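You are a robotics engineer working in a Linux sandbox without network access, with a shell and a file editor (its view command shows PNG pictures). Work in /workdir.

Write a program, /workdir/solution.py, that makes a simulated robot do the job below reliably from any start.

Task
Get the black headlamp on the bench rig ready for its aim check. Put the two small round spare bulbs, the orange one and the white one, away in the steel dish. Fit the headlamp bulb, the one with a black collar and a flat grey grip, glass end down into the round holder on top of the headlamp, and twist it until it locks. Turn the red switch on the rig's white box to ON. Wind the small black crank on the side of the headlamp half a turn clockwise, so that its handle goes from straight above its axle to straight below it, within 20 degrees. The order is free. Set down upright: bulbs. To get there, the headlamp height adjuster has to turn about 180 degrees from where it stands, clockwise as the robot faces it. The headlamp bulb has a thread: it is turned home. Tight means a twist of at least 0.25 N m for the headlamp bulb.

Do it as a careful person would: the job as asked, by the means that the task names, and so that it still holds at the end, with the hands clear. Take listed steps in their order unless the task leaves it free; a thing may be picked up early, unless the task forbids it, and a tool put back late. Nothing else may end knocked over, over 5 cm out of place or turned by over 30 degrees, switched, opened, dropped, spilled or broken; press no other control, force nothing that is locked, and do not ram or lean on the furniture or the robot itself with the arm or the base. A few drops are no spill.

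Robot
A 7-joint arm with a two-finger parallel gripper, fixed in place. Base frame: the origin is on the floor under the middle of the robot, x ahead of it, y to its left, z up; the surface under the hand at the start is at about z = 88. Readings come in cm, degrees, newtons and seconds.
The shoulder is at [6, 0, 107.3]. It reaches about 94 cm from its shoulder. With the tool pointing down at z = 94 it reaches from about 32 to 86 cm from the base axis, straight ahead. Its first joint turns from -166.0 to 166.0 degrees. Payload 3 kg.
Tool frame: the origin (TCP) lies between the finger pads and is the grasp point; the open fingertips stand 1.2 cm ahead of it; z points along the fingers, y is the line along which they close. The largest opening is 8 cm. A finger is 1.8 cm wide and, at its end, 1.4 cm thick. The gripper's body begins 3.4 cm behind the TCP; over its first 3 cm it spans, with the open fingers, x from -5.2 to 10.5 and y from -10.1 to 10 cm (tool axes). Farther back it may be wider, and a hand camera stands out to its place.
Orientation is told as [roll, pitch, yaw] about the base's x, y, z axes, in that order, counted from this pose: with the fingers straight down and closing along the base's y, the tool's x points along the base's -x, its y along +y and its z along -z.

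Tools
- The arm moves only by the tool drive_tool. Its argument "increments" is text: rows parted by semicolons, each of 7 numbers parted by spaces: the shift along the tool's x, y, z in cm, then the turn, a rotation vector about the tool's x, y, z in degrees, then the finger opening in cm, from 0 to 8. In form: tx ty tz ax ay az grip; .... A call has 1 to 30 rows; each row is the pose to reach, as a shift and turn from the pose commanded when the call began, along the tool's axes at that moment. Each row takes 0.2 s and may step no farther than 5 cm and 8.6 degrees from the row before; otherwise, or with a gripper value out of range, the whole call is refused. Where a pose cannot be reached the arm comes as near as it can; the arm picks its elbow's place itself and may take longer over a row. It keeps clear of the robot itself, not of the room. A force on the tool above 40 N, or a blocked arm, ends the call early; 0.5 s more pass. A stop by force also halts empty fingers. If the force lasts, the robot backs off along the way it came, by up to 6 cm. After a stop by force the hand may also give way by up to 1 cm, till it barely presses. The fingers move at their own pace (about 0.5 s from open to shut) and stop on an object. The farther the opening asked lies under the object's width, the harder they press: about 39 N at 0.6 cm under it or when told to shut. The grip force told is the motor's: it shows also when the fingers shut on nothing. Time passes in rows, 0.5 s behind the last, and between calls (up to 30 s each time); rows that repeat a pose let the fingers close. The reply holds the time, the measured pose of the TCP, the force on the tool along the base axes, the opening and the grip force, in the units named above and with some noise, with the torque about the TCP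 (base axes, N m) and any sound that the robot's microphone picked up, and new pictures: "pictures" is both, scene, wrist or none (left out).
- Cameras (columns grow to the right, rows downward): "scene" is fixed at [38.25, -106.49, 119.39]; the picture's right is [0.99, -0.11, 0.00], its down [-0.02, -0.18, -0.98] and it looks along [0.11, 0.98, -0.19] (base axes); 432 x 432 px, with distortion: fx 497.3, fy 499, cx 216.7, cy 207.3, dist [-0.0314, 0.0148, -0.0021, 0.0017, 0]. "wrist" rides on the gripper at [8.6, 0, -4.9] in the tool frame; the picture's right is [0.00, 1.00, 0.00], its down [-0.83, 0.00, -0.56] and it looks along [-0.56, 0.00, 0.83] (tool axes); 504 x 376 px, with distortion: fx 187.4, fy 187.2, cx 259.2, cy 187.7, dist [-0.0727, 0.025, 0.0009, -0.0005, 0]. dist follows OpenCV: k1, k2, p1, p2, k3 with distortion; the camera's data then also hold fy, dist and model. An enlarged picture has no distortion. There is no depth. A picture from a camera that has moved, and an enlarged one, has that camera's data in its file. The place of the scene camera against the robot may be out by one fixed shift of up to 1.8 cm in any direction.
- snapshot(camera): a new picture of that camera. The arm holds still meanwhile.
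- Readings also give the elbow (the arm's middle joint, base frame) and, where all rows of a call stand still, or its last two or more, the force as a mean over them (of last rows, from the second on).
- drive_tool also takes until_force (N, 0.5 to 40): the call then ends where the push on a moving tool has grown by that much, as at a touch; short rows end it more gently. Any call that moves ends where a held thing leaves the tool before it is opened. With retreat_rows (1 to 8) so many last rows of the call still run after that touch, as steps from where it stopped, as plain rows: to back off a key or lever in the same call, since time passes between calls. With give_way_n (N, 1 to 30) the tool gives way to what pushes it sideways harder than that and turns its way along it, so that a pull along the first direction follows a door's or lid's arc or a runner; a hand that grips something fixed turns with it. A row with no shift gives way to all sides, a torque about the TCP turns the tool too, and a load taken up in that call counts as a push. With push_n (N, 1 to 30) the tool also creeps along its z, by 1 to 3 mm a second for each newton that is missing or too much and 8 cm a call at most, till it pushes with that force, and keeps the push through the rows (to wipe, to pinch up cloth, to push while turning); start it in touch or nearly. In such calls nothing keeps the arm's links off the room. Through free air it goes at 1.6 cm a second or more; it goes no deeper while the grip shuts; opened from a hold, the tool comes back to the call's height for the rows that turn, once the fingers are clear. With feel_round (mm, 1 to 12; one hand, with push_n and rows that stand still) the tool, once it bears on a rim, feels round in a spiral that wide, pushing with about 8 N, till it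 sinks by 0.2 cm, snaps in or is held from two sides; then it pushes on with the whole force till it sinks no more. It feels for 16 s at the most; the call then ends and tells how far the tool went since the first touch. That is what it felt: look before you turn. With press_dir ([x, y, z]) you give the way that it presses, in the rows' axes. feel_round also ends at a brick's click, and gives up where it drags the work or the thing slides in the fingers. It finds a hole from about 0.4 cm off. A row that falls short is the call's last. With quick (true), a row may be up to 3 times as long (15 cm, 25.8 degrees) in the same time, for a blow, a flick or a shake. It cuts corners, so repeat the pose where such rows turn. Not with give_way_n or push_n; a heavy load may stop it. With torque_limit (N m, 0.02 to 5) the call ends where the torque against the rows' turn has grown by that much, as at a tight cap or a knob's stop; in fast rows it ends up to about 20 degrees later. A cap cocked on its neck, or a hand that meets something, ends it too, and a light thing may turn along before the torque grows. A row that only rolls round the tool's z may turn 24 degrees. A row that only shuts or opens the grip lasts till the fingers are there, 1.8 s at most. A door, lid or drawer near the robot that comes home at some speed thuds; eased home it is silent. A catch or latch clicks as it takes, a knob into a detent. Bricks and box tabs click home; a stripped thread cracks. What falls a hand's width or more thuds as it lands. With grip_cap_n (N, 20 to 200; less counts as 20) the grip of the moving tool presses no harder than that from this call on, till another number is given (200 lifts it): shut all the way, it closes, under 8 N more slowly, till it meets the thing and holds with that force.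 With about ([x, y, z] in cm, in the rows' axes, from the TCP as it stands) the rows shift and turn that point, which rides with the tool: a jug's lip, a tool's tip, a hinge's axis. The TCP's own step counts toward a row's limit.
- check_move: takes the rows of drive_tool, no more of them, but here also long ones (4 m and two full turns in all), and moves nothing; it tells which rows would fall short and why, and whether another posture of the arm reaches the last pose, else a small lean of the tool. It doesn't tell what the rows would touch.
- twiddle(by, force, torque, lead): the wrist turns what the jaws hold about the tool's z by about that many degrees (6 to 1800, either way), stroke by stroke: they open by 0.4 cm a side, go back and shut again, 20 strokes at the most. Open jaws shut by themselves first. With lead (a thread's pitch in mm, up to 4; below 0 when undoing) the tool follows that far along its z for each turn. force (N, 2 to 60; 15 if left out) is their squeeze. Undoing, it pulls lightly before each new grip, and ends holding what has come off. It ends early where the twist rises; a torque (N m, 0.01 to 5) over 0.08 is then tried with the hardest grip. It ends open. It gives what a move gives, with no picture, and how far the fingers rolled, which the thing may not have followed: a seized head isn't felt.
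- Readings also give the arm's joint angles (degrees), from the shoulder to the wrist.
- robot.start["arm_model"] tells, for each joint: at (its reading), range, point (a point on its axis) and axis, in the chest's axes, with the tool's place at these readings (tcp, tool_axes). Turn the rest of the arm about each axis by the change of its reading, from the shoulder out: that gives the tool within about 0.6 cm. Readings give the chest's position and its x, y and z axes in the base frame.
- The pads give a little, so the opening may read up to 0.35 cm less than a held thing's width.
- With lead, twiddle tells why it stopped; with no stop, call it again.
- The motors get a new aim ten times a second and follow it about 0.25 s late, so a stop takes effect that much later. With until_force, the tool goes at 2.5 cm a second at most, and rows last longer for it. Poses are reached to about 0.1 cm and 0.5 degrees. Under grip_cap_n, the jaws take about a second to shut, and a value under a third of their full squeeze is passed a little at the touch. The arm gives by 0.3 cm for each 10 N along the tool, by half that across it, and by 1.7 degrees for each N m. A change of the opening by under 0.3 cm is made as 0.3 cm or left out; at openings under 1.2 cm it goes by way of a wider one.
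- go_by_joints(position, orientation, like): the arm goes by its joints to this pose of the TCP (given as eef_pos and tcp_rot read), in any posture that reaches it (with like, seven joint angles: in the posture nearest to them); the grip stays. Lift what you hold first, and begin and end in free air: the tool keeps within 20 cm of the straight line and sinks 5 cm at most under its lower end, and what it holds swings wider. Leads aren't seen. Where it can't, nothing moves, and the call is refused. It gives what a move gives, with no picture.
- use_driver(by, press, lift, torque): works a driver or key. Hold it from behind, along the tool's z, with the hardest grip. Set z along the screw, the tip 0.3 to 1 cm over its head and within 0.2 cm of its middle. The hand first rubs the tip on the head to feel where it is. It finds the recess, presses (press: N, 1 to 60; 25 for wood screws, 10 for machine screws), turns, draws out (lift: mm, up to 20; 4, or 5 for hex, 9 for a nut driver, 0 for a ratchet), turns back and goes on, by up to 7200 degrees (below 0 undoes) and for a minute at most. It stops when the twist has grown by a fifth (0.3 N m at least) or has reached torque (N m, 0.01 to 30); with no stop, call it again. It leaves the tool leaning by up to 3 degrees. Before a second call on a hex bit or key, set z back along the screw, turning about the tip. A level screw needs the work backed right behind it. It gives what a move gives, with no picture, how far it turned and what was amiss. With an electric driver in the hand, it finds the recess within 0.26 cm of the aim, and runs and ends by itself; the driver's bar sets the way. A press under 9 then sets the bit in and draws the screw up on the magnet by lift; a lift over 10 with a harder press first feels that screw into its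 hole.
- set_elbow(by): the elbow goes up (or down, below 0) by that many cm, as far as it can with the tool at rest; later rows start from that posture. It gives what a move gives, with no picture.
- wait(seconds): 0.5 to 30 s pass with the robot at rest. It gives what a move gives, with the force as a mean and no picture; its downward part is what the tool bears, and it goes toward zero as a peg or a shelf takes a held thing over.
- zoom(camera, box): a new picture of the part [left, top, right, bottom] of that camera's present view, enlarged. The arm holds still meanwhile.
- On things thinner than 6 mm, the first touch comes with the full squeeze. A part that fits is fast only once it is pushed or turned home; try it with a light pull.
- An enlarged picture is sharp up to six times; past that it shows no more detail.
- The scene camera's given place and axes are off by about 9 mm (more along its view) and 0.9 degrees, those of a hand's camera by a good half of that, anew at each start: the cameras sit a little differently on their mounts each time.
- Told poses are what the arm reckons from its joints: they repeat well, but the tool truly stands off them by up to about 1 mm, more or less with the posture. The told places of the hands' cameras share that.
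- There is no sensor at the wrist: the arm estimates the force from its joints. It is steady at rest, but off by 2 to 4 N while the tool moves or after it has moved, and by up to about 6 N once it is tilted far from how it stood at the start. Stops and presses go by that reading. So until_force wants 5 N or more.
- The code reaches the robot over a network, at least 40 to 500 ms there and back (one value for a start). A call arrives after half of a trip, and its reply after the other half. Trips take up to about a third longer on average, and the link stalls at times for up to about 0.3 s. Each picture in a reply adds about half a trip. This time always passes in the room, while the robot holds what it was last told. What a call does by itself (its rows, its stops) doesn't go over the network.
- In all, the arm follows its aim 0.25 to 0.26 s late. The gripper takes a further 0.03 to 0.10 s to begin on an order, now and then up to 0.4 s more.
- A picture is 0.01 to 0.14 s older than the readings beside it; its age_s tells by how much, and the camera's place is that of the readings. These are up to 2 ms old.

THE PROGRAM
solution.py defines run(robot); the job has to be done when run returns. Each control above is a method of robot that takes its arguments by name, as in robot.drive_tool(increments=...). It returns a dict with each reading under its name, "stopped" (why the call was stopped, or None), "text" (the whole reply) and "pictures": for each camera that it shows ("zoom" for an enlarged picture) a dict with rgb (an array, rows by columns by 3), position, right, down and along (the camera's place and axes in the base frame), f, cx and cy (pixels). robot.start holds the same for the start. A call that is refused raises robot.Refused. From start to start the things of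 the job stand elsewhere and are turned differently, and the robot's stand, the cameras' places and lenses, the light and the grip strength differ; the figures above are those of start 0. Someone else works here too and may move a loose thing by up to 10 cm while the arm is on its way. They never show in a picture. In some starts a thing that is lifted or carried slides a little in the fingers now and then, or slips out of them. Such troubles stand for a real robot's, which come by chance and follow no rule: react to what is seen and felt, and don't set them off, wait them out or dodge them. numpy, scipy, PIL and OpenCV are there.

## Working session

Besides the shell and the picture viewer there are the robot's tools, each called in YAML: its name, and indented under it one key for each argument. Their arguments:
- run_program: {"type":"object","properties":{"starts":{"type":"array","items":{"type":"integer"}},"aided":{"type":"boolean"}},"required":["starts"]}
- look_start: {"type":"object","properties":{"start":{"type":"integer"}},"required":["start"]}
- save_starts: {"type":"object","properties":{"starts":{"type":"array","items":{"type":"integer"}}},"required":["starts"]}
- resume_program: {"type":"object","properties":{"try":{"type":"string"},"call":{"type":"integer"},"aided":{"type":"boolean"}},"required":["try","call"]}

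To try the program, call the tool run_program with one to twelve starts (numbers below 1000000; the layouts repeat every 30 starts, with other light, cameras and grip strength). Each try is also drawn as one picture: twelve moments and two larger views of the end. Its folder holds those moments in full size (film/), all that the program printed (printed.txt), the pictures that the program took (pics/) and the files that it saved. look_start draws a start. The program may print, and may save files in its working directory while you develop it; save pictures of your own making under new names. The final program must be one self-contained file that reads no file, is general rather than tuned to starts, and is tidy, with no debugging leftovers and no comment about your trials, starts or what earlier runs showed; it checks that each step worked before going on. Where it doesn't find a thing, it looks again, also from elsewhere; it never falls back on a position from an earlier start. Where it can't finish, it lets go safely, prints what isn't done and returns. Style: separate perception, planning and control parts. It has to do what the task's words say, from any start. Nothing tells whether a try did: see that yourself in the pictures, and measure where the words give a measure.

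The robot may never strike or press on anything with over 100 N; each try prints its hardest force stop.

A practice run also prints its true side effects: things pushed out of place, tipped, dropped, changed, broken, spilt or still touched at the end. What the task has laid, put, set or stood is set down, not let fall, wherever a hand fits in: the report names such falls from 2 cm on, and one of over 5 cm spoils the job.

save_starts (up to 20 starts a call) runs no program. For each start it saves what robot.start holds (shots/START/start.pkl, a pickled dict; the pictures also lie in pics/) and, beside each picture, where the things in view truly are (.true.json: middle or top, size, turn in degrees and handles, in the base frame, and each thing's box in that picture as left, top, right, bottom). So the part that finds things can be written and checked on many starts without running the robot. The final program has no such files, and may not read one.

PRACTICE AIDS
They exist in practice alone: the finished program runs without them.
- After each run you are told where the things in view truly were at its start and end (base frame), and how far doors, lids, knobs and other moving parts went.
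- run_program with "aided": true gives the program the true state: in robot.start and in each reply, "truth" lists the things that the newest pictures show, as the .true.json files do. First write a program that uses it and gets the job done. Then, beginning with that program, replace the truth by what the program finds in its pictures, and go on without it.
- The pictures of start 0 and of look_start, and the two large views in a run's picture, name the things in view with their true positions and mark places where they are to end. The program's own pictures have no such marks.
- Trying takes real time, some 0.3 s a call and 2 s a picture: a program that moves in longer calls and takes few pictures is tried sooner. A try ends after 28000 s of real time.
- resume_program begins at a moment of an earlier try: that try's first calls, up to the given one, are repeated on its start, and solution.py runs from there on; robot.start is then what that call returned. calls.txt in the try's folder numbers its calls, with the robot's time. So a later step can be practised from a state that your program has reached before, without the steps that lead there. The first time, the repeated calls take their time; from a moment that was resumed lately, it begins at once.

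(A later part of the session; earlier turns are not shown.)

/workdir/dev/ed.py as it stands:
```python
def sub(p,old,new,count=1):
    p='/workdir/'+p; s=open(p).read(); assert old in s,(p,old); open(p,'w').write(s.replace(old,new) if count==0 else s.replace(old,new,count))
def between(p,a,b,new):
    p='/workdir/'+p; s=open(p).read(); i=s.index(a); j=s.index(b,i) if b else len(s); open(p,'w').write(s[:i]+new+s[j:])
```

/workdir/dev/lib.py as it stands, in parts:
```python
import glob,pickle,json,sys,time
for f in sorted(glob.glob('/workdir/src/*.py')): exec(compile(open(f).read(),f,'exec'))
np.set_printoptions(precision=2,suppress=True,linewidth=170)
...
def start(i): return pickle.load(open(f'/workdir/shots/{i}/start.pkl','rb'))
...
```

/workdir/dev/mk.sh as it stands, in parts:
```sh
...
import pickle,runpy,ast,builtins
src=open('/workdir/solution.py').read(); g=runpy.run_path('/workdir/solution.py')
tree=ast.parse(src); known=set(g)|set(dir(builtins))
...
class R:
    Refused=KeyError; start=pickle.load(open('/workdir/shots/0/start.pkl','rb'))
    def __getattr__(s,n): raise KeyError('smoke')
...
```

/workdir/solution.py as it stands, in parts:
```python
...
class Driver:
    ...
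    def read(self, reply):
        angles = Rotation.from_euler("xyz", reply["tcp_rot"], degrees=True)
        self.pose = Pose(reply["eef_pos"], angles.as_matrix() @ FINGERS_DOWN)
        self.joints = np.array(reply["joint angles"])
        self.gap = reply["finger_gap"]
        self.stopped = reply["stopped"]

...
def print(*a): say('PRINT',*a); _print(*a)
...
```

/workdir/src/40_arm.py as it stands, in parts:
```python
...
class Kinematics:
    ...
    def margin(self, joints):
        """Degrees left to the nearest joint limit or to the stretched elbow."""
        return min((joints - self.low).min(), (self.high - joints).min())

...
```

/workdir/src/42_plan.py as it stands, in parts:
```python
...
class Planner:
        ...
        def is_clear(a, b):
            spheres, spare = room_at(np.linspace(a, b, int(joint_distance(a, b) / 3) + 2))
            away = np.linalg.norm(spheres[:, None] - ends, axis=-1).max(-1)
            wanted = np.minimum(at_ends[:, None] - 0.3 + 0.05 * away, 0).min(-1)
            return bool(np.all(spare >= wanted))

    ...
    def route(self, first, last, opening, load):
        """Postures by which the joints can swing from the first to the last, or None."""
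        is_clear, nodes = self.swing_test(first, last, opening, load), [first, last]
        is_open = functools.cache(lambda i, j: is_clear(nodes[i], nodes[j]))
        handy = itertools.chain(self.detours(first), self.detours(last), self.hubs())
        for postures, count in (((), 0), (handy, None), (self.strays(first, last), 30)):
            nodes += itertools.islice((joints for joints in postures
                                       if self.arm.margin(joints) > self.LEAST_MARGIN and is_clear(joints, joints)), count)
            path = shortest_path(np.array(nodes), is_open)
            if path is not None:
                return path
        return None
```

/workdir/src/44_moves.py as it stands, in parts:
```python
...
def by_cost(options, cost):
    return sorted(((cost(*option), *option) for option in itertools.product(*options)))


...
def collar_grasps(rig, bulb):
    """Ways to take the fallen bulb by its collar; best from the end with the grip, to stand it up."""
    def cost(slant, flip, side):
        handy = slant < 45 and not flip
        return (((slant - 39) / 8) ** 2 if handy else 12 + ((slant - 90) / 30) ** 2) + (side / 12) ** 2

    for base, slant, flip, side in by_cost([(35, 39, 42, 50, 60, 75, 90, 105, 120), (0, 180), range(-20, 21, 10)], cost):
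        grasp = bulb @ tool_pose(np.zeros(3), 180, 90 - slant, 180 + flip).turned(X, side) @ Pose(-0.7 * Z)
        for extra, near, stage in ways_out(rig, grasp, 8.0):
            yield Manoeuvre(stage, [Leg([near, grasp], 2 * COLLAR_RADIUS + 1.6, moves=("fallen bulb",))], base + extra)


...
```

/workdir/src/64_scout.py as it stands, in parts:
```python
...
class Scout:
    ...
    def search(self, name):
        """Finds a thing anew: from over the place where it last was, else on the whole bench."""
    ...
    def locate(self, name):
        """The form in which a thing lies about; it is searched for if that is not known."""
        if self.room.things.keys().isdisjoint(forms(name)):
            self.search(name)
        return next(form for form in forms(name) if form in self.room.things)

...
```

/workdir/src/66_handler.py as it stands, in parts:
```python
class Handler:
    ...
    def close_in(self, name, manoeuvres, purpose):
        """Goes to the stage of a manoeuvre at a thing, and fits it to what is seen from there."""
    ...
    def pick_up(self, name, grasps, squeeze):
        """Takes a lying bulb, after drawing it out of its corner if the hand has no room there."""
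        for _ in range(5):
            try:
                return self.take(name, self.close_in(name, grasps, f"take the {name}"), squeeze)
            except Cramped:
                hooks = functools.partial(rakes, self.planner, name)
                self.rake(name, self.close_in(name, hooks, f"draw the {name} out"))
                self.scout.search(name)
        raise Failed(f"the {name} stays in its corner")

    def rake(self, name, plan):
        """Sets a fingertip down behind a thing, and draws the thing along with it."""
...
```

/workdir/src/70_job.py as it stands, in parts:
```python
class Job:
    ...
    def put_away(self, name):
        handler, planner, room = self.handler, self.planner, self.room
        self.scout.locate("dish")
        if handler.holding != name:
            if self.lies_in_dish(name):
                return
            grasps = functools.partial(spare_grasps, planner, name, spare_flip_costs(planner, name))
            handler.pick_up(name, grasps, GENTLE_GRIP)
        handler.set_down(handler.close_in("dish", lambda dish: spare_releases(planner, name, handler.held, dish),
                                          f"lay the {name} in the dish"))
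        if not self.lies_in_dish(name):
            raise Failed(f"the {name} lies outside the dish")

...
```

```bash
cd /workdir && cat > dev/final.py <<'EOF'
"""Builds the plain solution.py and lints it."""
import glob,re,ast,builtins,collections,pickle,runpy,os
src='\n\n\n'.join(open(f).read().strip('\n') for f in sorted(glob.glob('/workdir/src/*.py')))+'\n'
src=re.sub(r'\n{4,}','\n\n\n',src)
src=re.sub(r'(?m)^(# ---- .*?) -+$',lambda m:(m.group(1)+' ').ljust(88,'-'),src)
open('/workdir/solution.py','w').write(src)
tree=ast.parse(src); used=collections.Counter(); defs=set()
for n in ast.walk(tree):
    if isinstance(n,ast.Name) and isinstance(n.ctx,ast.Load): used[n.id]+=1
    if isinstance(n,ast.Attribute) and isinstance(n.ctx,ast.Load): used[n.attr]+=1
    if isinstance(n,ast.Attribute) and isinstance(n.ctx,ast.Store): defs.add(n.attr)
    if isinstance(n,(ast.FunctionDef,ast.ClassDef)): defs.add(n.name)
    if isinstance(n,ast.Name) and isinstance(n.ctx,ast.Store): defs.add(n.id)
    if isinstance(n,ast.arg): defs.add(n.arg)
    if isinstance(n,ast.ExceptHandler) and n.name: defs.add(n.name)
    if isinstance(n,ast.alias): defs.add(n.asname or n.name)
print('unused:',sorted(d for d in defs if not used[d] and not d.startswith('_')))
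print('unknown:',{n.id for n in ast.walk(tree) if isinstance(n,ast.Name)}-defs-set(dir(builtins)))
for f in ast.walk(tree):
    if isinstance(f,ast.FunctionDef):
        loads={n.id for n in ast.walk(f) if isinstance(n,ast.Name) and isinstance(n.ctx,ast.Load)}
        stores={n.id for n in ast.walk(f) if isinstance(n,ast.Name) and isinstance(n.ctx,ast.Store)}|{a.arg for a in f.args.args}
        if stores-loads-{'_','self'}: print('unused in',f.name,stores-loads-{'_','self'})
L=src.split('\n'); print(len(L),'lines; long:',[(i+1,len(l)) for i,l in enumerate(L) if len(l)>120])
os.chdir('/tmp'); g=runpy.run_path('/workdir/solution.py')
class R:
    Refused=KeyError; start=pickle.load(open('/workdir/shots/0/start.pkl','rb'))
    def __getattr__(s,n): raise KeyError('smoke')
g['run'](R())
EOF
python3 dev/final.py; grep -n '#' solution.py | grep -v '# ====' | cut -c1-120
```

```text
unused: ['run']
unknown: set()
unused in put_away {'room'}
1936 lines; long: [(1129, 123), (1268, 121)]
Nothing is done: drive_tool was refused ('smoke').
29:# Geometry
120:# What the things look like (rig frame)
138:# The headlamp bulb's frame: origin at its foot, z up to the grip, y across the flat grip.
229:# The headlamp bulb's frame in that of the fallen one, whose origin is the middle of its collar.
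261:# Opposite corners of the boxes that stand fast.
280:# Perception
393:# ---- The hand camera's mount, from marks on the bench seen from several poses --------
452:# ---- Fitting the outline of a thing to pictures --------------------------------------
527:# ---- The rig -------------------------------------------------------------------------
601:# ---- Loose things --------------------------------------------------------------------
692:# Planning
946:# ---- Choosing among manoeuvres, and the way to them ----------------------------------
1136:# ---- The manoeuvres of the job -------------------------------------------------------
1339:# Places (rig frame), azimuths and leans from which the hand camera looks.
1372:# Control
1802:    # ---- The spare bulbs ----
1824:    # ---- The headlamp bulb ----
1902:    # ---- The switch and the crank ----
```

```bash
cd /workdir && python3 - <<'EOF'
exec(open('/workdir/dev/ed.py').read())
sub('src/70_job.py','handler, planner, room = self.handler, self.planner, self.room\n        self.scout.locate("dish")','handler, planner = self.handler, self.planner\n        self.scout.locate("dish")')
sub('src/42_plan.py','''            nodes += itertools.islice((joints for joints in postures
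                                       if self.arm.margin(joints) > self.LEAST_MARGIN and is_clear(joints, joints)), count)
''','''            usable = (q for q in postures if self.arm.margin(q) > self.LEAST_MARGIN and is_clear(q, q))
            nodes += itertools.islice(usable, count)
''')
sub('src/44_moves.py','''    for base, slant, flip, side in by_cost([(35, 39, 42, 50, 60, 75, 90, 105, 120), (0, 180), range(-20, 21, 10)], cost):
''','''    options = by_cost([(35, 39, 42, 50, 60, 75, 90, 105, 120), (0, 180), range(-20, 21, 10)], cost)
    for base, slant, flip, side in options:
''')
sub('src/66_handler.py','''                self.rake(name, self.close_in(name, hooks, f"draw the {name} out"))
                self.scout.search(name)
''','''                try:
                    self.rake(name, self.close_in(name, hooks, f"draw the {name} out"))
                finally:
                    self.scout.search(name)
''')
EOF
python3 dev/final.py; ls runs/032_start81 runs/02*_start81; sed -n 55,82p src/66_handler.py
```

```text
unused: ['run']
unknown: set()
1939 lines; long: []
Nothing is done: drive_tool was refused ('smoke').
runs/025_start81:
calls.txt
film
film.png
log.pkl
out.txt
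pics
printed.txt
solution.py

runs/032_start81:
calls.txt
film
film.png
log.pkl
out.txt
pics
printed.txt
solution.py
        self.room.remove(name)
        self.back_out(plan)
        self.check_hold()

    def pick_up(self, name, grasps, squeeze):
        """Takes a lying bulb, after drawing it out of its corner if the hand has no room there."""
        for _ in range(5):
            try:
                return self.take(name, self.close_in(name, grasps, f"take the {name}"), squeeze)
            except Cramped:
                hooks = functools.partial(rakes, self.planner, name)
                try:
                    self.rake(name, self.close_in(name, hooks, f"draw the {name} out"))
                finally:
                    self.scout.search(name)
        raise Failed(f"the {name} stays in its corner")

    def rake(self, name, plan):
        """Sets a fingertip down behind a thing, and draws the thing along with it."""
        driver, (hook, end) = self.driver, plan.legs[1].poses
        self.reach(plan)
        driver.move(hook.shifted(-0.1 * Z), step=0.2, until_force=6)
        driver.move(end.shifted((driver.pose.p[2] - 0.1 - end.p[2]) * Z), step=0.3, until_force=15)
        self.room.put(name, self.room.things[name].shifted((driver.pose.p - hook.p) * (X + Y)))
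        driver.move(driver.aim.shifted(4 * Z), step=1.0)

    def hold(self, name, held):
        self.holding, self.held = name, held
```

run_program:
  starts: [200,201,202,203,204,205,206,207,208,209]

```text
start 200: the program ran to its end; ended at 309 s after 199 calls; force stops 0; side effects: none; picture: runs/033_start200/film.png
truly, at the start (base frame, cm): indicator bulb middle [33.3, -53.3, 89.2], turned -147.0 degrees; steel parts dish middle [23.4, -63.6, 90.1], turned 145.0 degrees; brake light bulb middle [40.1, -17.3, 89.2], turned 67.0 degrees; headlamp bulb holder middle [58.0, -65.1, 106.4], turned 45.0 degrees; headlamp rig switch middle [23.1, -78.3, 96.0], turned to 0.0 degrees (shut 0.0, open 90.0); headlamp height adjuster middle [45.7, -54.2, 101.3], turned to -0.0 degrees (shut 0.0, open 360.0)
truly, at the end (base frame, cm): indicator bulb middle [24.9, -66.1, 90.6], turned 118.0 degrees; steel parts dish middle [23.4, -63.6, 90.1], turned 145.0 degrees; brake light bulb middle [22.0, -60.7, 90.6], turned -61.0 degrees; headlamp bulb holder middle [58.0, -65.1, 106.4], turned 45.0 degrees; headlamp rig switch middle [23.1, -78.3, 96.0], turned to 90.0 degrees (shut 0.0, open 90.0); headlamp height adjuster middle [45.7, -54.1, 96.7], turned to 181.3 degrees (shut 0.0, open 360.0); headlamp bulb middle [58.0, -65.1, 108.4], turned 88.0 degrees; headlamp reflector middle [49.4, -69.8, 99.0], turned to 0.2 degrees (shut 0.0, open 360.0)
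truly, parts that move: headlamp rig switch turns from 0 (shut) to 90 (open) degrees: 0 at the start, 0 to 90 on the way, 90 at the end; headlamp height adjuster turns from 0 (shut) to 360 (open) degrees: -0 at the start, -0.8 to 181.3 on the way, 181.3 at the end; belt tension knob turns from 0 (shut) to 90 (open) degrees: -0 at the start, -0 to -0 on the way, -0 at the end; alternator load dial turns from 0 (shut) to 120 (open) degrees: 0 at the start, 0 to 0 on the way, 0 at the end; headlamp reflector turns from 0 (shut) to 360 (open) degrees: -0 at the start, -0 to 0.2 on the way, 0.2 at the end; battery load tester load 10 s button slides from 0 (shut) to 6 (open) mm: -0 at the start, -0 to -0 on the way, -0 at the end; pulley drawer slides from 0 (shut) to 400 (open) mm: 0 at the start, 0 to 0 on the way, 0 at the end; alternator rig switch turns from 0 (shut) to 90 (open) degrees: 0 at the start, 0 to 0 on the way, 0 at the end
The headlamp is ready for its aim check.

start 201: the program ran to its end; ended at 325 s after 204 calls; force stops 0; side effects: none; picture: runs/033_start201/film.png
truly, at the start (base frame, cm): indicator bulb middle [42.3, 47.1, 89.2], turned -172.0 degrees; steel parts dish middle [42.8, 13.9, 90.1], turned -162.0 degrees; brake light bulb middle [27.7, 46.7, 89.2], turned 31.0 degrees; headlamp bulb holder middle [58.0, 58.0, 106.4], turned 135.0 degrees; headlamp rig switch middle [71.2, 23.1, 96.0], turned to 0.0 degrees (shut 0.0, open 90.0); headlamp height adjuster middle [47.1, 45.7, 101.3], turned to -0.0 degrees (shut 0.0, open 360.0); headlamp bulb middle [38.9, 31.8, 91.1], turned -45.0 degrees; alternator load dial middle [26.3, 60.9, 97.0], turned to 0.0 degrees (shut 0.0, open 120.0); headlamp reflector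 middle [62.7, 49.4, 99.0], turned to -0.0 degrees (shut 0.0, open 360.0); belt tension knob middle [19.6, 67.7, 106.0], turned to -0.0 degrees (shut 0.0, open 90.0)
truly, at the end (base frame, cm): indicator bulb middle [39.5, 14.0, 90.6], turned -1.0 degrees; steel parts dish middle [42.8, 13.9, 90.1], turned -162.0 degrees; brake light bulb middle [45.8, 13.8, 90.6], turned 179.0 degrees; headlamp bulb holder middle [58.0, 58.0, 106.4], turned 135.0 degrees; headlamp rig switch middle [71.2, 23.1, 96.0], turned to 90.0 degrees (shut 0.0, open 90.0); headlamp height adjuster middle [47.0, 45.7, 96.7], turned to 182.1 degrees (shut 0.0, open 360.0); headlamp bulb middle [58.0, 58.0, 108.4], turned -175.0 degrees; headlamp reflector middle [62.7, 49.4, 99.0], turned to 0.2 degrees (shut 0.0, open 360.0)
truly, parts that move: headlamp rig switch turns from 0 (shut) to 90 (open) degrees: 0 at the start, 0 to 90 on the way, 90 at the end; headlamp height adjuster turns from 0 (shut) to 360 (open) degrees: -0 at the start, -0.7 to 182.1 on the way, 182.1 at the end; alternator load dial turns from 0 (shut) to 120 (open) degrees: 0 at the start, 0 to 0 on the way, 0 at the end; headlamp reflector turns from 0 (shut) to 360 (open) degrees: -0 at the start, -0 to 0.2 on the way, 0.2 at the end; belt tension knob turns from 0 (shut) to 90 (open) degrees: -0 at the start, -0 to -0 on the way, -0 at the end; pulley drawer slides from 0 (shut) to 400 (open) mm: 0 at the start, 0 to 0 on the way, 0 at the end; alternator rig switch turns from 0 (shut) to 90 (open) degrees: 0 at the start, 0 to 0 on the way, 0 at the end; rig alternator pulley turns from 0 (shut) to 360 (open) degrees: 0 at the start, 0 to 0 on the way, 0 at the end
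Trying to put the white bulb away: the fingers missed the white bulb.
The headlamp is ready for its aim check.

start 202: the program ran to its end; ended at 330 s after 189 calls; force stops 0; side effects: none; picture: runs/033_start202/film.png
truly, at the start (base frame, cm): indicator bulb middle [65.8, -1.6, 89.2], turned -124.0 degrees; steel parts dish middle [51.3, -34.2, 90.1], turned 11.0 degrees; brake light bulb middle [55.0, 12.6, 89.2], turned -48.0 degrees; headlamp bulb holder middle [87.0, 5.0, 106.4], turned 90.0 degrees; headlamp rig switch middle [71.7, -29.0, 96.0], turned to 0.0 degrees (shut 0.0, open 90.0); headlamp height adjuster middle [70.6, 4.0, 101.3], turned to -0.0 degrees (shut 0.0, open 360.0); headlamp bulb middle [55.0, 0.0, 91.1], turned -90.0 degrees
truly, at the end (base frame, cm): indicator bulb middle [51.3, -31.3, 90.6], turned -92.0 degrees; steel parts dish middle [51.3, -34.2, 90.1], turned 11.0 degrees; brake light bulb middle [51.4, -37.1, 90.6], turned 89.0 degrees; headlamp bulb holder middle [87.0, 5.0, 106.4], turned 90.0 degrees; headlamp rig switch middle [71.7, -29.0, 96.0], turned to 90.0 degrees (shut 0.0, open 90.0); headlamp height adjuster middle [70.6, 4.1, 96.7], turned to 181.6 degrees (shut 0.0, open 360.0); headlamp bulb middle [87.0, 5.0, 108.4], turned 143.0 degrees; headlamp reflector middle [84.3, -4.4, 99.0], turned to 0.2 degrees (shut 0.0, open 360.0)
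truly, parts that move: headlamp rig switch turns from 0 (shut) to 90 (open) degrees: 0 at the start, 0 to 90 on the way, 90 at the end; headlamp height adjuster turns from 0 (shut) to 360 (open) degrees: -0 at the start, -1.7 to 181.6 on the way, 181.6 at the end; headlamp reflector turns from 0 (shut) to 360 (open) degrees: -0 at the start, -0 to 0.2 on the way, 0.2 at the end; battery load tester load 10 s button slides from 0 (shut) to 6 (open) mm: -0 at the start, -0 to -0 on the way, -0 at the end; alternator load dial turns from 0 (shut) to 120 (open) degrees: 0 at the start, 0 to 0 on the way, 0 at the end; alternator rig switch turns from 0 (shut) to 90 (open) degrees: 0 at the start, 0 to 0 on the way, 0 at the end; belt tension knob turns from 0 (shut) to 90 (open) degrees: -0 at the start, -0 to -0 on the way, -0 at the end; rig alternator pulley turns from 0 (shut) to 360 (open) degrees: 0 at the start, 0 to 0 on the way, 0 at the end
The headlamp is ready for its aim check.

start 203: the program ran to its end; ended at 318 s after 193 calls; force stops 0; side effects: none; picture: runs/033_start203/film.png
truly, at the start (base frame, cm): indicator bulb middle [9.5, 43.1, 89.2], turned 23.0 degrees; steel parts dish middle [58.8, 1.0, 90.1], turned 133.0 degrees; brake light bulb middle [28.2, 34.4, 89.2], turned -51.0 degrees; headlamp bulb holder middle [61.5, 54.4, 106.4], turned 135.0 degrees; headlamp rig switch middle [74.7, 19.6, 96.0], turned to 0.0 degrees (shut 0.0, open 90.0); headlamp height adjuster middle [50.6, 42.1, 101.3], turned to -0.0 degrees (shut 0.0, open 360.0); headlamp bulb middle [42.4, 28.3, 91.1], turned -45.0 degrees
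truly, at the end (base frame, cm): indicator bulb middle [56.0, -0.4, 90.6], turned 29.0 degrees; steel parts dish middle [58.8, 1.0, 90.1], turned 133.0 degrees; brake light bulb middle [61.8, 1.1, 90.6], turned 180.0 degrees; headlamp bulb holder middle [61.5, 54.4, 106.4], turned 135.0 degrees; headlamp rig switch middle [74.7, 19.6, 96.0], turned to 90.0 degrees (shut 0.0, open 90.0); headlamp height adjuster middle [50.6, 42.1, 96.7], turned to 180.2 degrees (shut 0.0, open 360.0); headlamp bulb middle [61.5, 54.4, 108.4], turned -175.0 degrees; headlamp reflector middle [66.2, 45.9, 99.0], turned to 0.2 degrees (shut 0.0, open 360.0)
truly, parts that move: headlamp rig switch turns from 0 (shut) to 90 (open) degrees: 0 at the start, 0 to 90 on the way, 90 at the end; headlamp height adjuster turns from 0 (shut) to 360 (open) degrees: -0 at the start, -0.1 to 180.2 on the way, 180.2 at the end; belt tension knob turns from 0 (shut) to 90 (open) degrees: -0 at the start, -0 to -0 on the way, -0 at the end; alternator load dial turns from 0 (shut) to 120 (open) degrees: 0 at the start, 0 to 0 on the way, 0 at the end; alternator rig switch turns from 0 (shut) to 90 (open) degrees: 0 at the start, 0 to 0 on the way, 0 at the end; headlamp reflector turns from 0 (shut) to 360 (open) degrees: -0 at the start, -0 to 0.2 on the way, 0.2 at the end; battery load tester load 10 s button slides from 0 (shut) to 6 (open) mm: -0 at the start, -0 to -0 on the way, -0 at the end; pulley drawer slides from 0 (shut) to 400 (open) mm: 0 at the start, 0 to 0 on the way, 0 at the end
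The headlamp is ready for its aim check.

start 204: the program ran to its end; ended at 334 s after 198 calls; force stops 0; side effects: none; picture: runs/033_start204/film.png
truly, at the start (base frame, cm): indicator bulb middle [35.6, 36.4, 89.2], turned -3.0 degrees; steel parts dish middle [70.3, 6.4, 90.1], turned -109.0 degrees; brake light bulb middle [37.9, 18.4, 89.2], turned -96.0 degrees; headlamp bulb holder middle [72.1, 43.8, 106.4], turned 135.0 degrees; headlamp rig switch middle [85.4, 9.0, 96.0], turned to 0.0 degrees (shut 0.0, open 90.0); headlamp height adjuster middle [61.2, 31.5, 101.3], turned to -0.0 degrees (shut 0.0, open 360.0); headlamp bulb middle [53.0, 17.7, 91.1], turned -45.0 degrees; headlamp reflector middle [76.8, 35.3, 99.0], turned to -0.0 degrees (shut 0.0, open 360.0)
truly, at the end (base frame, cm): indicator bulb middle [67.3, 7.9, 90.6], turned -26.0 degrees; steel parts dish middle [70.3, 6.4, 90.1], turned -109.0 degrees; brake light bulb middle [71.9, 3.6, 90.6], turned 118.0 degrees; headlamp bulb holder middle [72.1, 43.8, 106.4], turned 135.0 degrees; headlamp rig switch middle [85.3, 9.0, 96.0], turned to 90.0 degrees (shut 0.0, open 90.0); headlamp height adjuster middle [61.2, 31.6, 96.7], turned to 180.9 degrees (shut 0.0, open 360.0); headlamp bulb middle [72.1, 43.8, 108.4], turned 179.0 degrees; headlamp reflector middle [76.8, 35.3, 99.0], turned to 0.2 degrees (shut 0.0, open 360.0)
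truly, parts that move: headlamp rig switch turns from 0 (shut) to 90 (open) degrees: 0 at the start, 0 to 90 on the way, 90 at the end; headlamp height adjuster turns from 0 (shut) to 360 (open) degrees: -0 at the start, -0.7 to 180.9 on the way, 180.9 at the end; headlamp reflector turns from 0 (shut) to 360 (open) degrees: -0 at the start, -0 to 0.2 on the way, 0.2 at the end; battery load tester load 10 s button slides from 0 (shut) to 6 (open) mm: -0 at the start, -0 to -0 on the way, -0 at the end; alternator load dial turns from 0 (shut) to 120 (open) degrees: 0 at the start, 0 to 0 on the way, 0 at the end; belt tension knob turns from 0 (shut) to 90 (open) degrees: -0 at the start, -0 to -0 on the way, -0 at the end; alternator rig switch turns from 0 (shut) to 90 (open) degrees: 0 at the start, 0 to 0 on the way, 0 at the end; rig alternator pulley turns from 0 (shut) to 360 (open) degrees: 0 at the start, 0 to 0 on the way, 0 at the end
Trying to put the white bulb away: the fingers missed the white bulb.
The headlamp is ready for its aim check.

start 205: the program ran to its end; ended at 354 s after 206 calls; force stops 0; side effects: none; picture: runs/033_start205/film.png
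truly, at the start (base frame, cm): indicator bulb middle [21.6, 33.7, 89.2], turned 139.0 degrees; steel parts dish middle [67.5, 0.6, 90.1], turned -42.0 degrees; brake light bulb middle [50.0, 54.9, 89.2], turned -35.0 degrees; headlamp bulb holder middle [65.1, 50.9, 106.4], turned 135.0 degrees; headlamp rig switch middle [78.3, 16.0, 96.0], turned to 0.0 degrees (shut 0.0, open 90.0); headlamp height adjuster middle [54.2, 38.6, 101.3], turned to -0.0 degrees (shut 0.0, open 360.0)
truly, at the end (base frame, cm): indicator bulb middle [64.7, -0.8, 90.6], turned 30.0 degrees; steel parts dish middle [67.5, 0.6, 90.1], turned -42.0 degrees; brake light bulb middle [69.5, -0.3, 90.6], turned -75.0 degrees; headlamp bulb holder middle [65.1, 50.9, 106.4], turned 135.0 degrees; headlamp rig switch middle [78.3, 16.1, 96.0], turned to 90.0 degrees (shut 0.0, open 90.0); headlamp height adjuster middle [54.1, 38.6, 96.7], turned to 180.4 degrees (shut 0.0, open 360.0); headlamp bulb middle [65.1, 50.9, 108.4], turned -179.0 degrees; headlamp reflector middle [69.8, 42.3, 99.0], turned to 0.2 degrees (shut 0.0, open 360.0)
truly, parts that move: headlamp rig switch turns from 0 (shut) to 90 (open) degrees: 0 at the start, 0 to 90 on the way, 90 at the end; headlamp height adjuster turns from 0 (shut) to 360 (open) degrees: -0 at the start, -0 to 180.4 on the way, 180.4 at the end; headlamp reflector turns from 0 (shut) to 360 (open) degrees: -0 at the start, -0 to 0.2 on the way, 0.2 at the end; alternator load dial turns from 0 (shut) to 120 (open) degrees: 0 at the start, 0 to 0 on the way, 0 at the end; pulley drawer slides from 0 (shut) to 400 (open) mm: 0 at the start, 0 to 0 on the way, 0 at the end; belt tension knob turns from 0 (shut) to 90 (open) degrees: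 -0 at the start, -0 to -0 on the way, -0 at the end; alternator rig switch turns from 0 (shut) to 90 (open) degrees: 0 at the start, 0 to 0 on the way, 0 at the end; belt guard turns from 0 (shut) to 100 (open) degrees: 0 at the start, 0 to 0 on the way, 0 at the end
The headlamp is ready for its aim check.

start 206: the program ran to its end; ended at 342 s after 194 calls; force stops 0; side effects: none; picture: runs/033_start206/film.png
truly, at the start (base frame, cm): indicator bulb middle [27.8, 37.4, 89.2], turned -12.0 degrees; steel parts dish middle [68.0, 7.5, 90.1], turned -63.0 degrees; brake light bulb middle [32.6, 29.1, 89.2], turned 175.0 degrees; headlamp bulb holder middle [65.1, 43.8, 106.4], turned 135.0 degrees; headlamp rig switch middle [78.3, 9.0, 96.0], turned to 0.0 degrees (shut 0.0, open 90.0); headlamp height adjuster middle [54.2, 31.5, 101.3], turned to -0.0 degrees (shut 0.0, open 360.0); belt tension knob middle [26.7, 53.5, 106.0], turned to -0.0 degrees (shut 0.0, open 90.0); alternator load dial middle [33.4, 46.8, 97.0], turned to 0.0 degrees (shut 0.0, open 120.0); alternator rig switch middle [26.7, 53.5, 97.0], turned to 0.0 degrees (shut 0.0, open 90.0)
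truly, at the end (base frame, cm): indicator bulb middle [65.1, 9.4, 90.6], turned -30.0 degrees; steel parts dish middle [68.0, 7.5, 90.1], turned -63.0 degrees; brake light bulb middle [69.8, 4.9, 90.6], turned 164.0 degrees; headlamp bulb holder middle [65.1, 43.8, 106.4], turned 135.0 degrees; headlamp rig switch middle [78.3, 9.0, 96.0], turned to 90.0 degrees (shut 0.0, open 90.0); headlamp height adjuster middle [54.1, 31.6, 96.7], turned to 180.8 degrees (shut 0.0, open 360.0); headlamp bulb middle [65.1, 43.8, 108.4], turned -175.0 degrees; headlamp reflector middle [69.8, 35.3, 99.0], turned to 0.2 degrees (shut 0.0, open 360.0)
truly, parts that move: headlamp rig switch turns from 0 (shut) to 90 (open) degrees: 0 at the start, 0 to 90 on the way, 90 at the end; headlamp height adjuster turns from 0 (shut) to 360 (open) degrees: -0 at the start, -1.4 to 180.8 on the way, 180.8 at the end; belt tension knob turns from 0 (shut) to 90 (open) degrees: -0 at the start, -0 to -0 on the way, -0 at the end; alternator load dial turns from 0 (shut) to 120 (open) degrees: 0 at the start, 0 to 0 on the way, 0 at the end; alternator rig switch turns from 0 (shut) to 90 (open) degrees: 0 at the start, 0 to 0 on the way, 0 at the end; headlamp reflector turns from 0 (shut) to 360 (open) degrees: -0 at the start, -0 to 0.2 on the way, 0.2 at the end; battery load tester load 10 s button slides from 0 (shut) to 6 (open) mm: -0 at the start, -0 to -0 on the way, -0 at the end; pulley drawer slides from 0 (shut) to 400 (open) mm: 0 at the start, 0 to 0 on the way, 0 at the end
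The headlamp is ready for its aim check.

start 207: the program ran to its end; ended at 344 s after 217 calls; force stops 0; side effects: none; picture: runs/033_start207/film.png
truly, at the start (base frame, cm): indicator bulb middle [15.4, 53.7, 89.2], turned -113.0 degrees; steel parts dish middle [49.1, 22.7, 90.1], turned -45.0 degrees; brake light bulb middle [4.8, 61.5, 89.2], turned -164.0 degrees; headlamp bulb holder middle [58.0, 65.1, 106.4], turned 135.0 degrees; headlamp rig switch middle [71.2, 30.2, 96.0], turned to 0.0 degrees (shut 0.0, open 90.0); headlamp height adjuster middle [47.1, 52.7, 101.3], turned to -0.0 degrees (shut 0.0, open 360.0); battery load tester red lead middle [78.6, 1.2, 88.5]
truly, at the end (base frame, cm): indicator bulb middle [46.2, 24.5, 90.6], turned -30.0 degrees; steel parts dish middle [49.1, 22.7, 90.1], turned -45.0 degrees; brake light bulb middle [51.4, 21.2, 90.6], turned 145.0 degrees; headlamp bulb holder middle [58.0, 65.1, 106.4], turned 135.0 degrees; headlamp rig switch middle [71.2, 30.2, 96.0], turned to 90.0 degrees (shut 0.0, open 90.0); headlamp height adjuster middle [47.1, 52.8, 96.7], turned to 180.3 degrees (shut 0.0, open 360.0); headlamp bulb middle [58.0, 65.1, 108.4], turned -169.0 degrees; headlamp reflector middle [62.7, 56.5, 99.0], turned to 0.2 degrees (shut 0.0, open 360.0)
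truly, parts that move: headlamp rig switch turns from 0 (shut) to 90 (open) degrees: 0 at the start, 0 to 90 on the way, 90 at the end; headlamp height adjuster turns from 0 (shut) to 360 (open) degrees: -0 at the start, -0.5 to 180.3 on the way, 180.3 at the end; headlamp reflector turns from 0 (shut) to 360 (open) degrees: -0 at the start, -0 to 0.2 on the way, 0.2 at the end; battery load tester load 10 s button slides from 0 (shut) to 6 (open) mm: -0 at the start, -0 to -0 on the way, -0 at the end; pulley drawer slides from 0 (shut) to 400 (open) mm: 0 at the start, 0 to 0 on the way, 0 at the end; alternator load dial turns from 0 (shut) to 120 (open) degrees: 0 at the start, 0 to 0 on the way, 0 at the end; belt tension knob turns from 0 (shut) to 90 (open) degrees: -0 at the start, -0 to -0 on the way, -0 at the end; alternator rig switch turns from 0 (shut) to 90 (open) degrees: 0 at the start, 0 to 0 on the way, 0 at the end
Trying to put the white bulb away: the fingers missed the white bulb.
The headlamp is ready for its aim check.

start 208: the program ran to its end; ended at 310 s after 206 calls; force stops 0; side effects: none; picture: runs/033_start208/film.png
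truly, at the start (base frame, cm): indicator bulb middle [30.2, 54.0, 89.2], turned 5.0 degrees; steel parts dish middle [50.5, 30.0, 90.1], turned -102.0 degrees; brake light bulb middle [12.0, 39.5, 89.2], turned 24.0 degrees; headlamp bulb holder middle [43.8, 72.1, 106.4], turned 135.0 degrees; headlamp rig switch middle [57.1, 37.3, 96.0], turned to 0.0 degrees (shut 0.0, open 90.0); headlamp height adjuster middle [32.9, 59.8, 101.3], turned to -0.0 degrees (shut 0.0, open 360.0); battery load tester red lead middle [64.5, 8.2, 88.5]; battery load tester load 10 s button middle [77.9, 17.1, 98.0], slid to -0.0 (shut 0.0, open 0.6)
truly, at the end (base frame, cm): indicator bulb middle [47.8, 31.6, 90.6], turned -32.0 degrees; steel parts dish middle [50.5, 30.0, 90.1], turned -101.0 degrees; brake light bulb middle [51.9, 27.9, 90.6], turned -61.0 degrees; headlamp bulb holder middle [43.8, 72.1, 106.4], turned 135.0 degrees; headlamp rig switch middle [57.1, 37.3, 96.0], turned to 90.0 degrees (shut 0.0, open 90.0); headlamp height adjuster middle [33.0, 59.8, 96.7], turned to 179.9 degrees (shut 0.0, open 360.0); headlamp bulb middle [43.8, 72.1, 108.4], turned -166.0 degrees; headlamp reflector middle [48.6, 63.5, 99.0], turned to 0.2 degrees (shut 0.0, open 360.0)
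truly, parts that move: headlamp rig switch turns from 0 (shut) to 90 (open) degrees: 0 at the start, 0 to 90 on the way, 90 at the end; headlamp height adjuster turns from 0 (shut) to 360 (open) degrees: -0 at the start, -0 to 179.9 on the way, 179.9 at the end; battery load tester load 10 s button slides from 0 (shut) to 6 (open) mm: -0 at the start, -0 to -0 on the way, -0 at the end; headlamp reflector turns from 0 (shut) to 360 (open) degrees: -0 at the start, -0 to 0.2 on the way, 0.2 at the end; alternator load dial turns from 0 (shut) to 120 (open) degrees: 0 at the start, 0 to 0 on the way, 0 at the end; belt tension knob turns from 0 (shut) to 90 (open) degrees: -0 at the start, -0 to -0 on the way, -0 at the end; alternator rig switch turns from 0 (shut) to 90 (open) degrees: 0 at the start, 0 to 0 on the way, 0 at the end; rig alternator pulley turns from 0 (shut) to 360 (open) degrees: 0 at the start, 0 to 0 on the way, 0 at the end
The headlamp is ready for its aim check.

start 209: the program ran to its end; ended at 333 s after 193 calls; force stops 0; side effects: none; picture: runs/033_start209/film.png
truly, at the start (base frame, cm): indicator bulb middle [24.5, 23.8, 89.2], turned 86.0 degrees; steel parts dish middle [52.5, 1.1, 90.1], turned 104.0 degrees; brake light bulb middle [40.0, 32.2, 89.2], turned -147.0 degrees; headlamp bulb holder middle [61.5, 47.4, 106.4], turned 135.0 degrees; headlamp rig switch middle [74.7, 12.5, 96.0], turned to 0.0 degrees (shut 0.0, open 90.0); headlamp height adjuster middle [50.6, 35.1, 101.3], turned to -0.0 degrees (shut 0.0, open 360.0)
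truly, at the end (base frame, cm): indicator bulb middle [49.2, 1.4, 90.6], turned -1.0 degrees; steel parts dish middle [52.5, 1.1, 90.1], turned 104.0 degrees; brake light bulb middle [55.2, 1.2, 90.6], turned 179.0 degrees; headlamp bulb holder middle [61.5, 47.4, 106.4], turned 135.0 degrees; headlamp rig switch middle [74.7, 12.5, 96.0], turned to 90.0 degrees (shut 0.0, open 90.0); headlamp height adjuster middle [50.6, 35.1, 96.7], turned to 180.9 degrees (shut 0.0, open 360.0); headlamp bulb middle [61.5, 47.4, 108.4], turned -175.0 degrees; headlamp reflector middle [66.2, 38.8, 99.0], turned to 0.2 degrees (shut 0.0, open 360.0)
truly, parts that move: headlamp rig switch turns from 0 (shut) to 90 (open) degrees: 0 at the start, 0 to 90 on the way, 90 at the end; headlamp height adjuster turns from 0 (shut) to 360 (open) degrees: -0 at the start, -0.6 to 180.9 on the way, 180.9 at the end; alternator load dial turns from 0 (shut) to 120 (open) degrees: 0 at the start, 0 to 0 on the way, 0 at the end; headlamp reflector turns from 0 (shut) to 360 (open) degrees: -0 at the start, -0 to 0.2 on the way, 0.2 at the end; belt tension knob turns from 0 (shut) to 90 (open) degrees: -0 at the start, -0 to -0 on the way, -0 at the end; battery load tester load 10 s button slides from 0 (shut) to 6 (open) mm: -0 at the start, -0 to -0 on the way, -0 at the end; alternator rig switch turns from 0 (shut) to 90 (open) degrees: 0 at the start, 0 to 0 on the way, 0 at the end; rig alternator pulley turns from 0 (shut) to 360 (open) degrees: 0 at the start, 0 to 0 on the way, 0 at the end
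Trying to put the orange bulb away: the fingers missed the orange bulb.
The headlamp is ready for its aim check.
```

View /workdir/runs/033_start208/film.png

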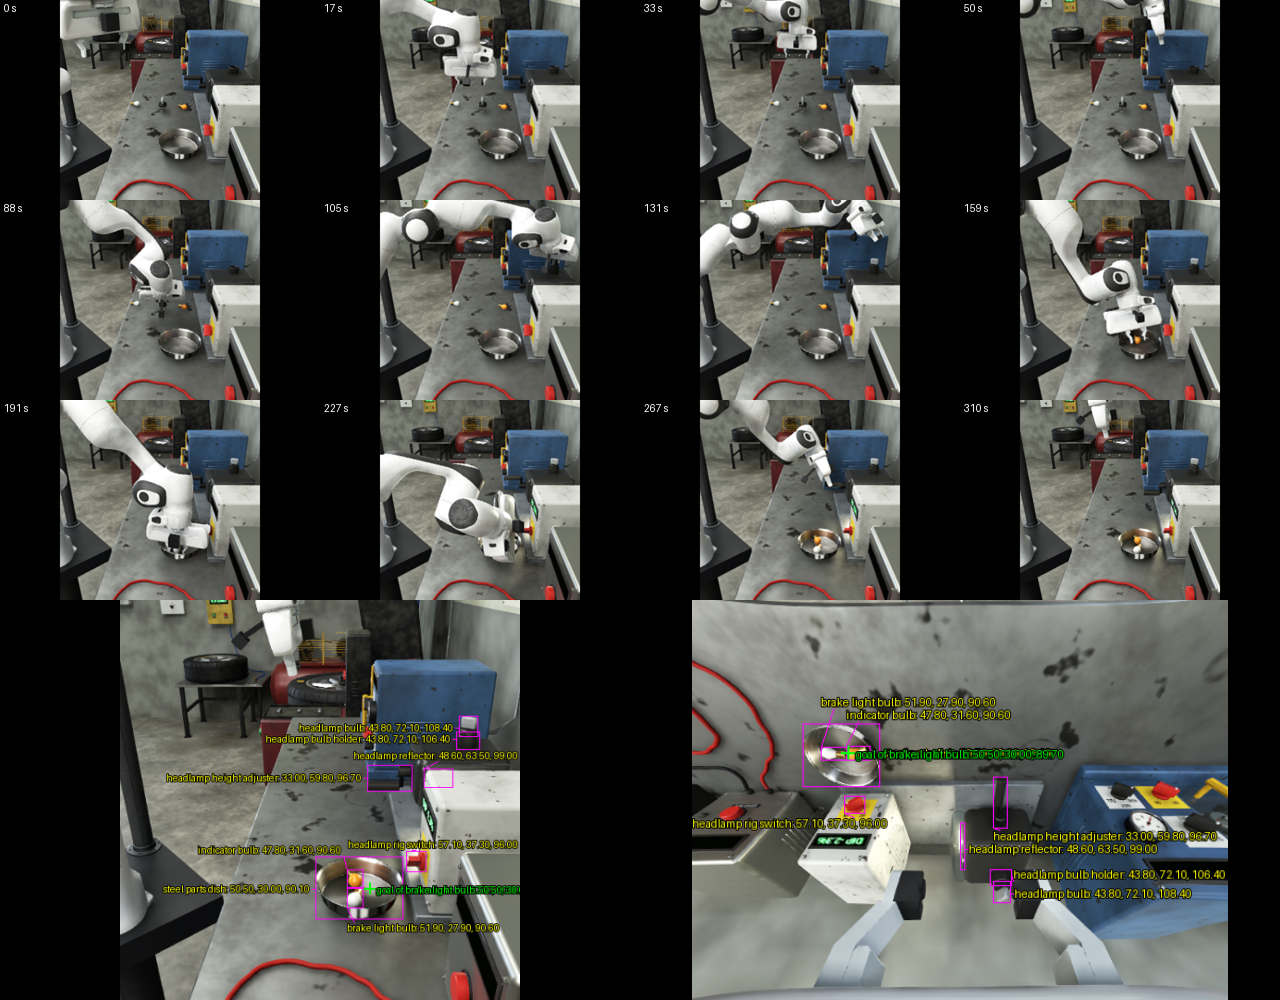

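```bash
cd /workdir && cp solution.py /workdir/dev/good_033.py && ls runs/033_start208/film runs/033_start208/pics | head -70 | tr '\n' ' '
```

```text
runs/033_start208/film: 00_0s.png 01_17s.png 02_33s.png 03_50s.png 04_88s.png 05_105s.png 06_131s.png 07_159s.png 08_191s.png 09_227s.png 10_267s.png 11_310s.png  runs/033_start208/pics: 000_scene.json 000_scene.png 000_wrist.json 000_wrist.png 002_wrist.json 002_wrist.png 004_wrist.json 004_wrist.png 007_wrist.json 007_wrist.png 009_wrist.json 009_wrist.png 013_wrist.json 013_wrist.png 016_wrist.json 016_wrist.png 018_wrist.json 018_wrist.png 022_wrist.json 022_wrist.png 026_wrist.json 026_wrist.png 031_wrist.json 031_wrist.png 038_wrist.json 038_wrist.png 043_wrist.json 043_wrist.png 046_zoom.json 046_zoom.png 048_zoom.json 048_zoom.png 054_zoom.json 054_zoom.png 058_zoom.json 058_zoom.png 069_zoom.json 069_zoom.png 103_zoom.json 103_zoom.png 113_zoom.json 113_zoom.png 121_zoom.json 121_zoom.png 122_wrist.json 122_wrist.png 123_zoom.json 123_zoom.png 124_zoom.json 124_zoom.png 129_zoom.json 129_zoom.png 138_zoom.json 138_zoom.png 146_zoom.json 
```

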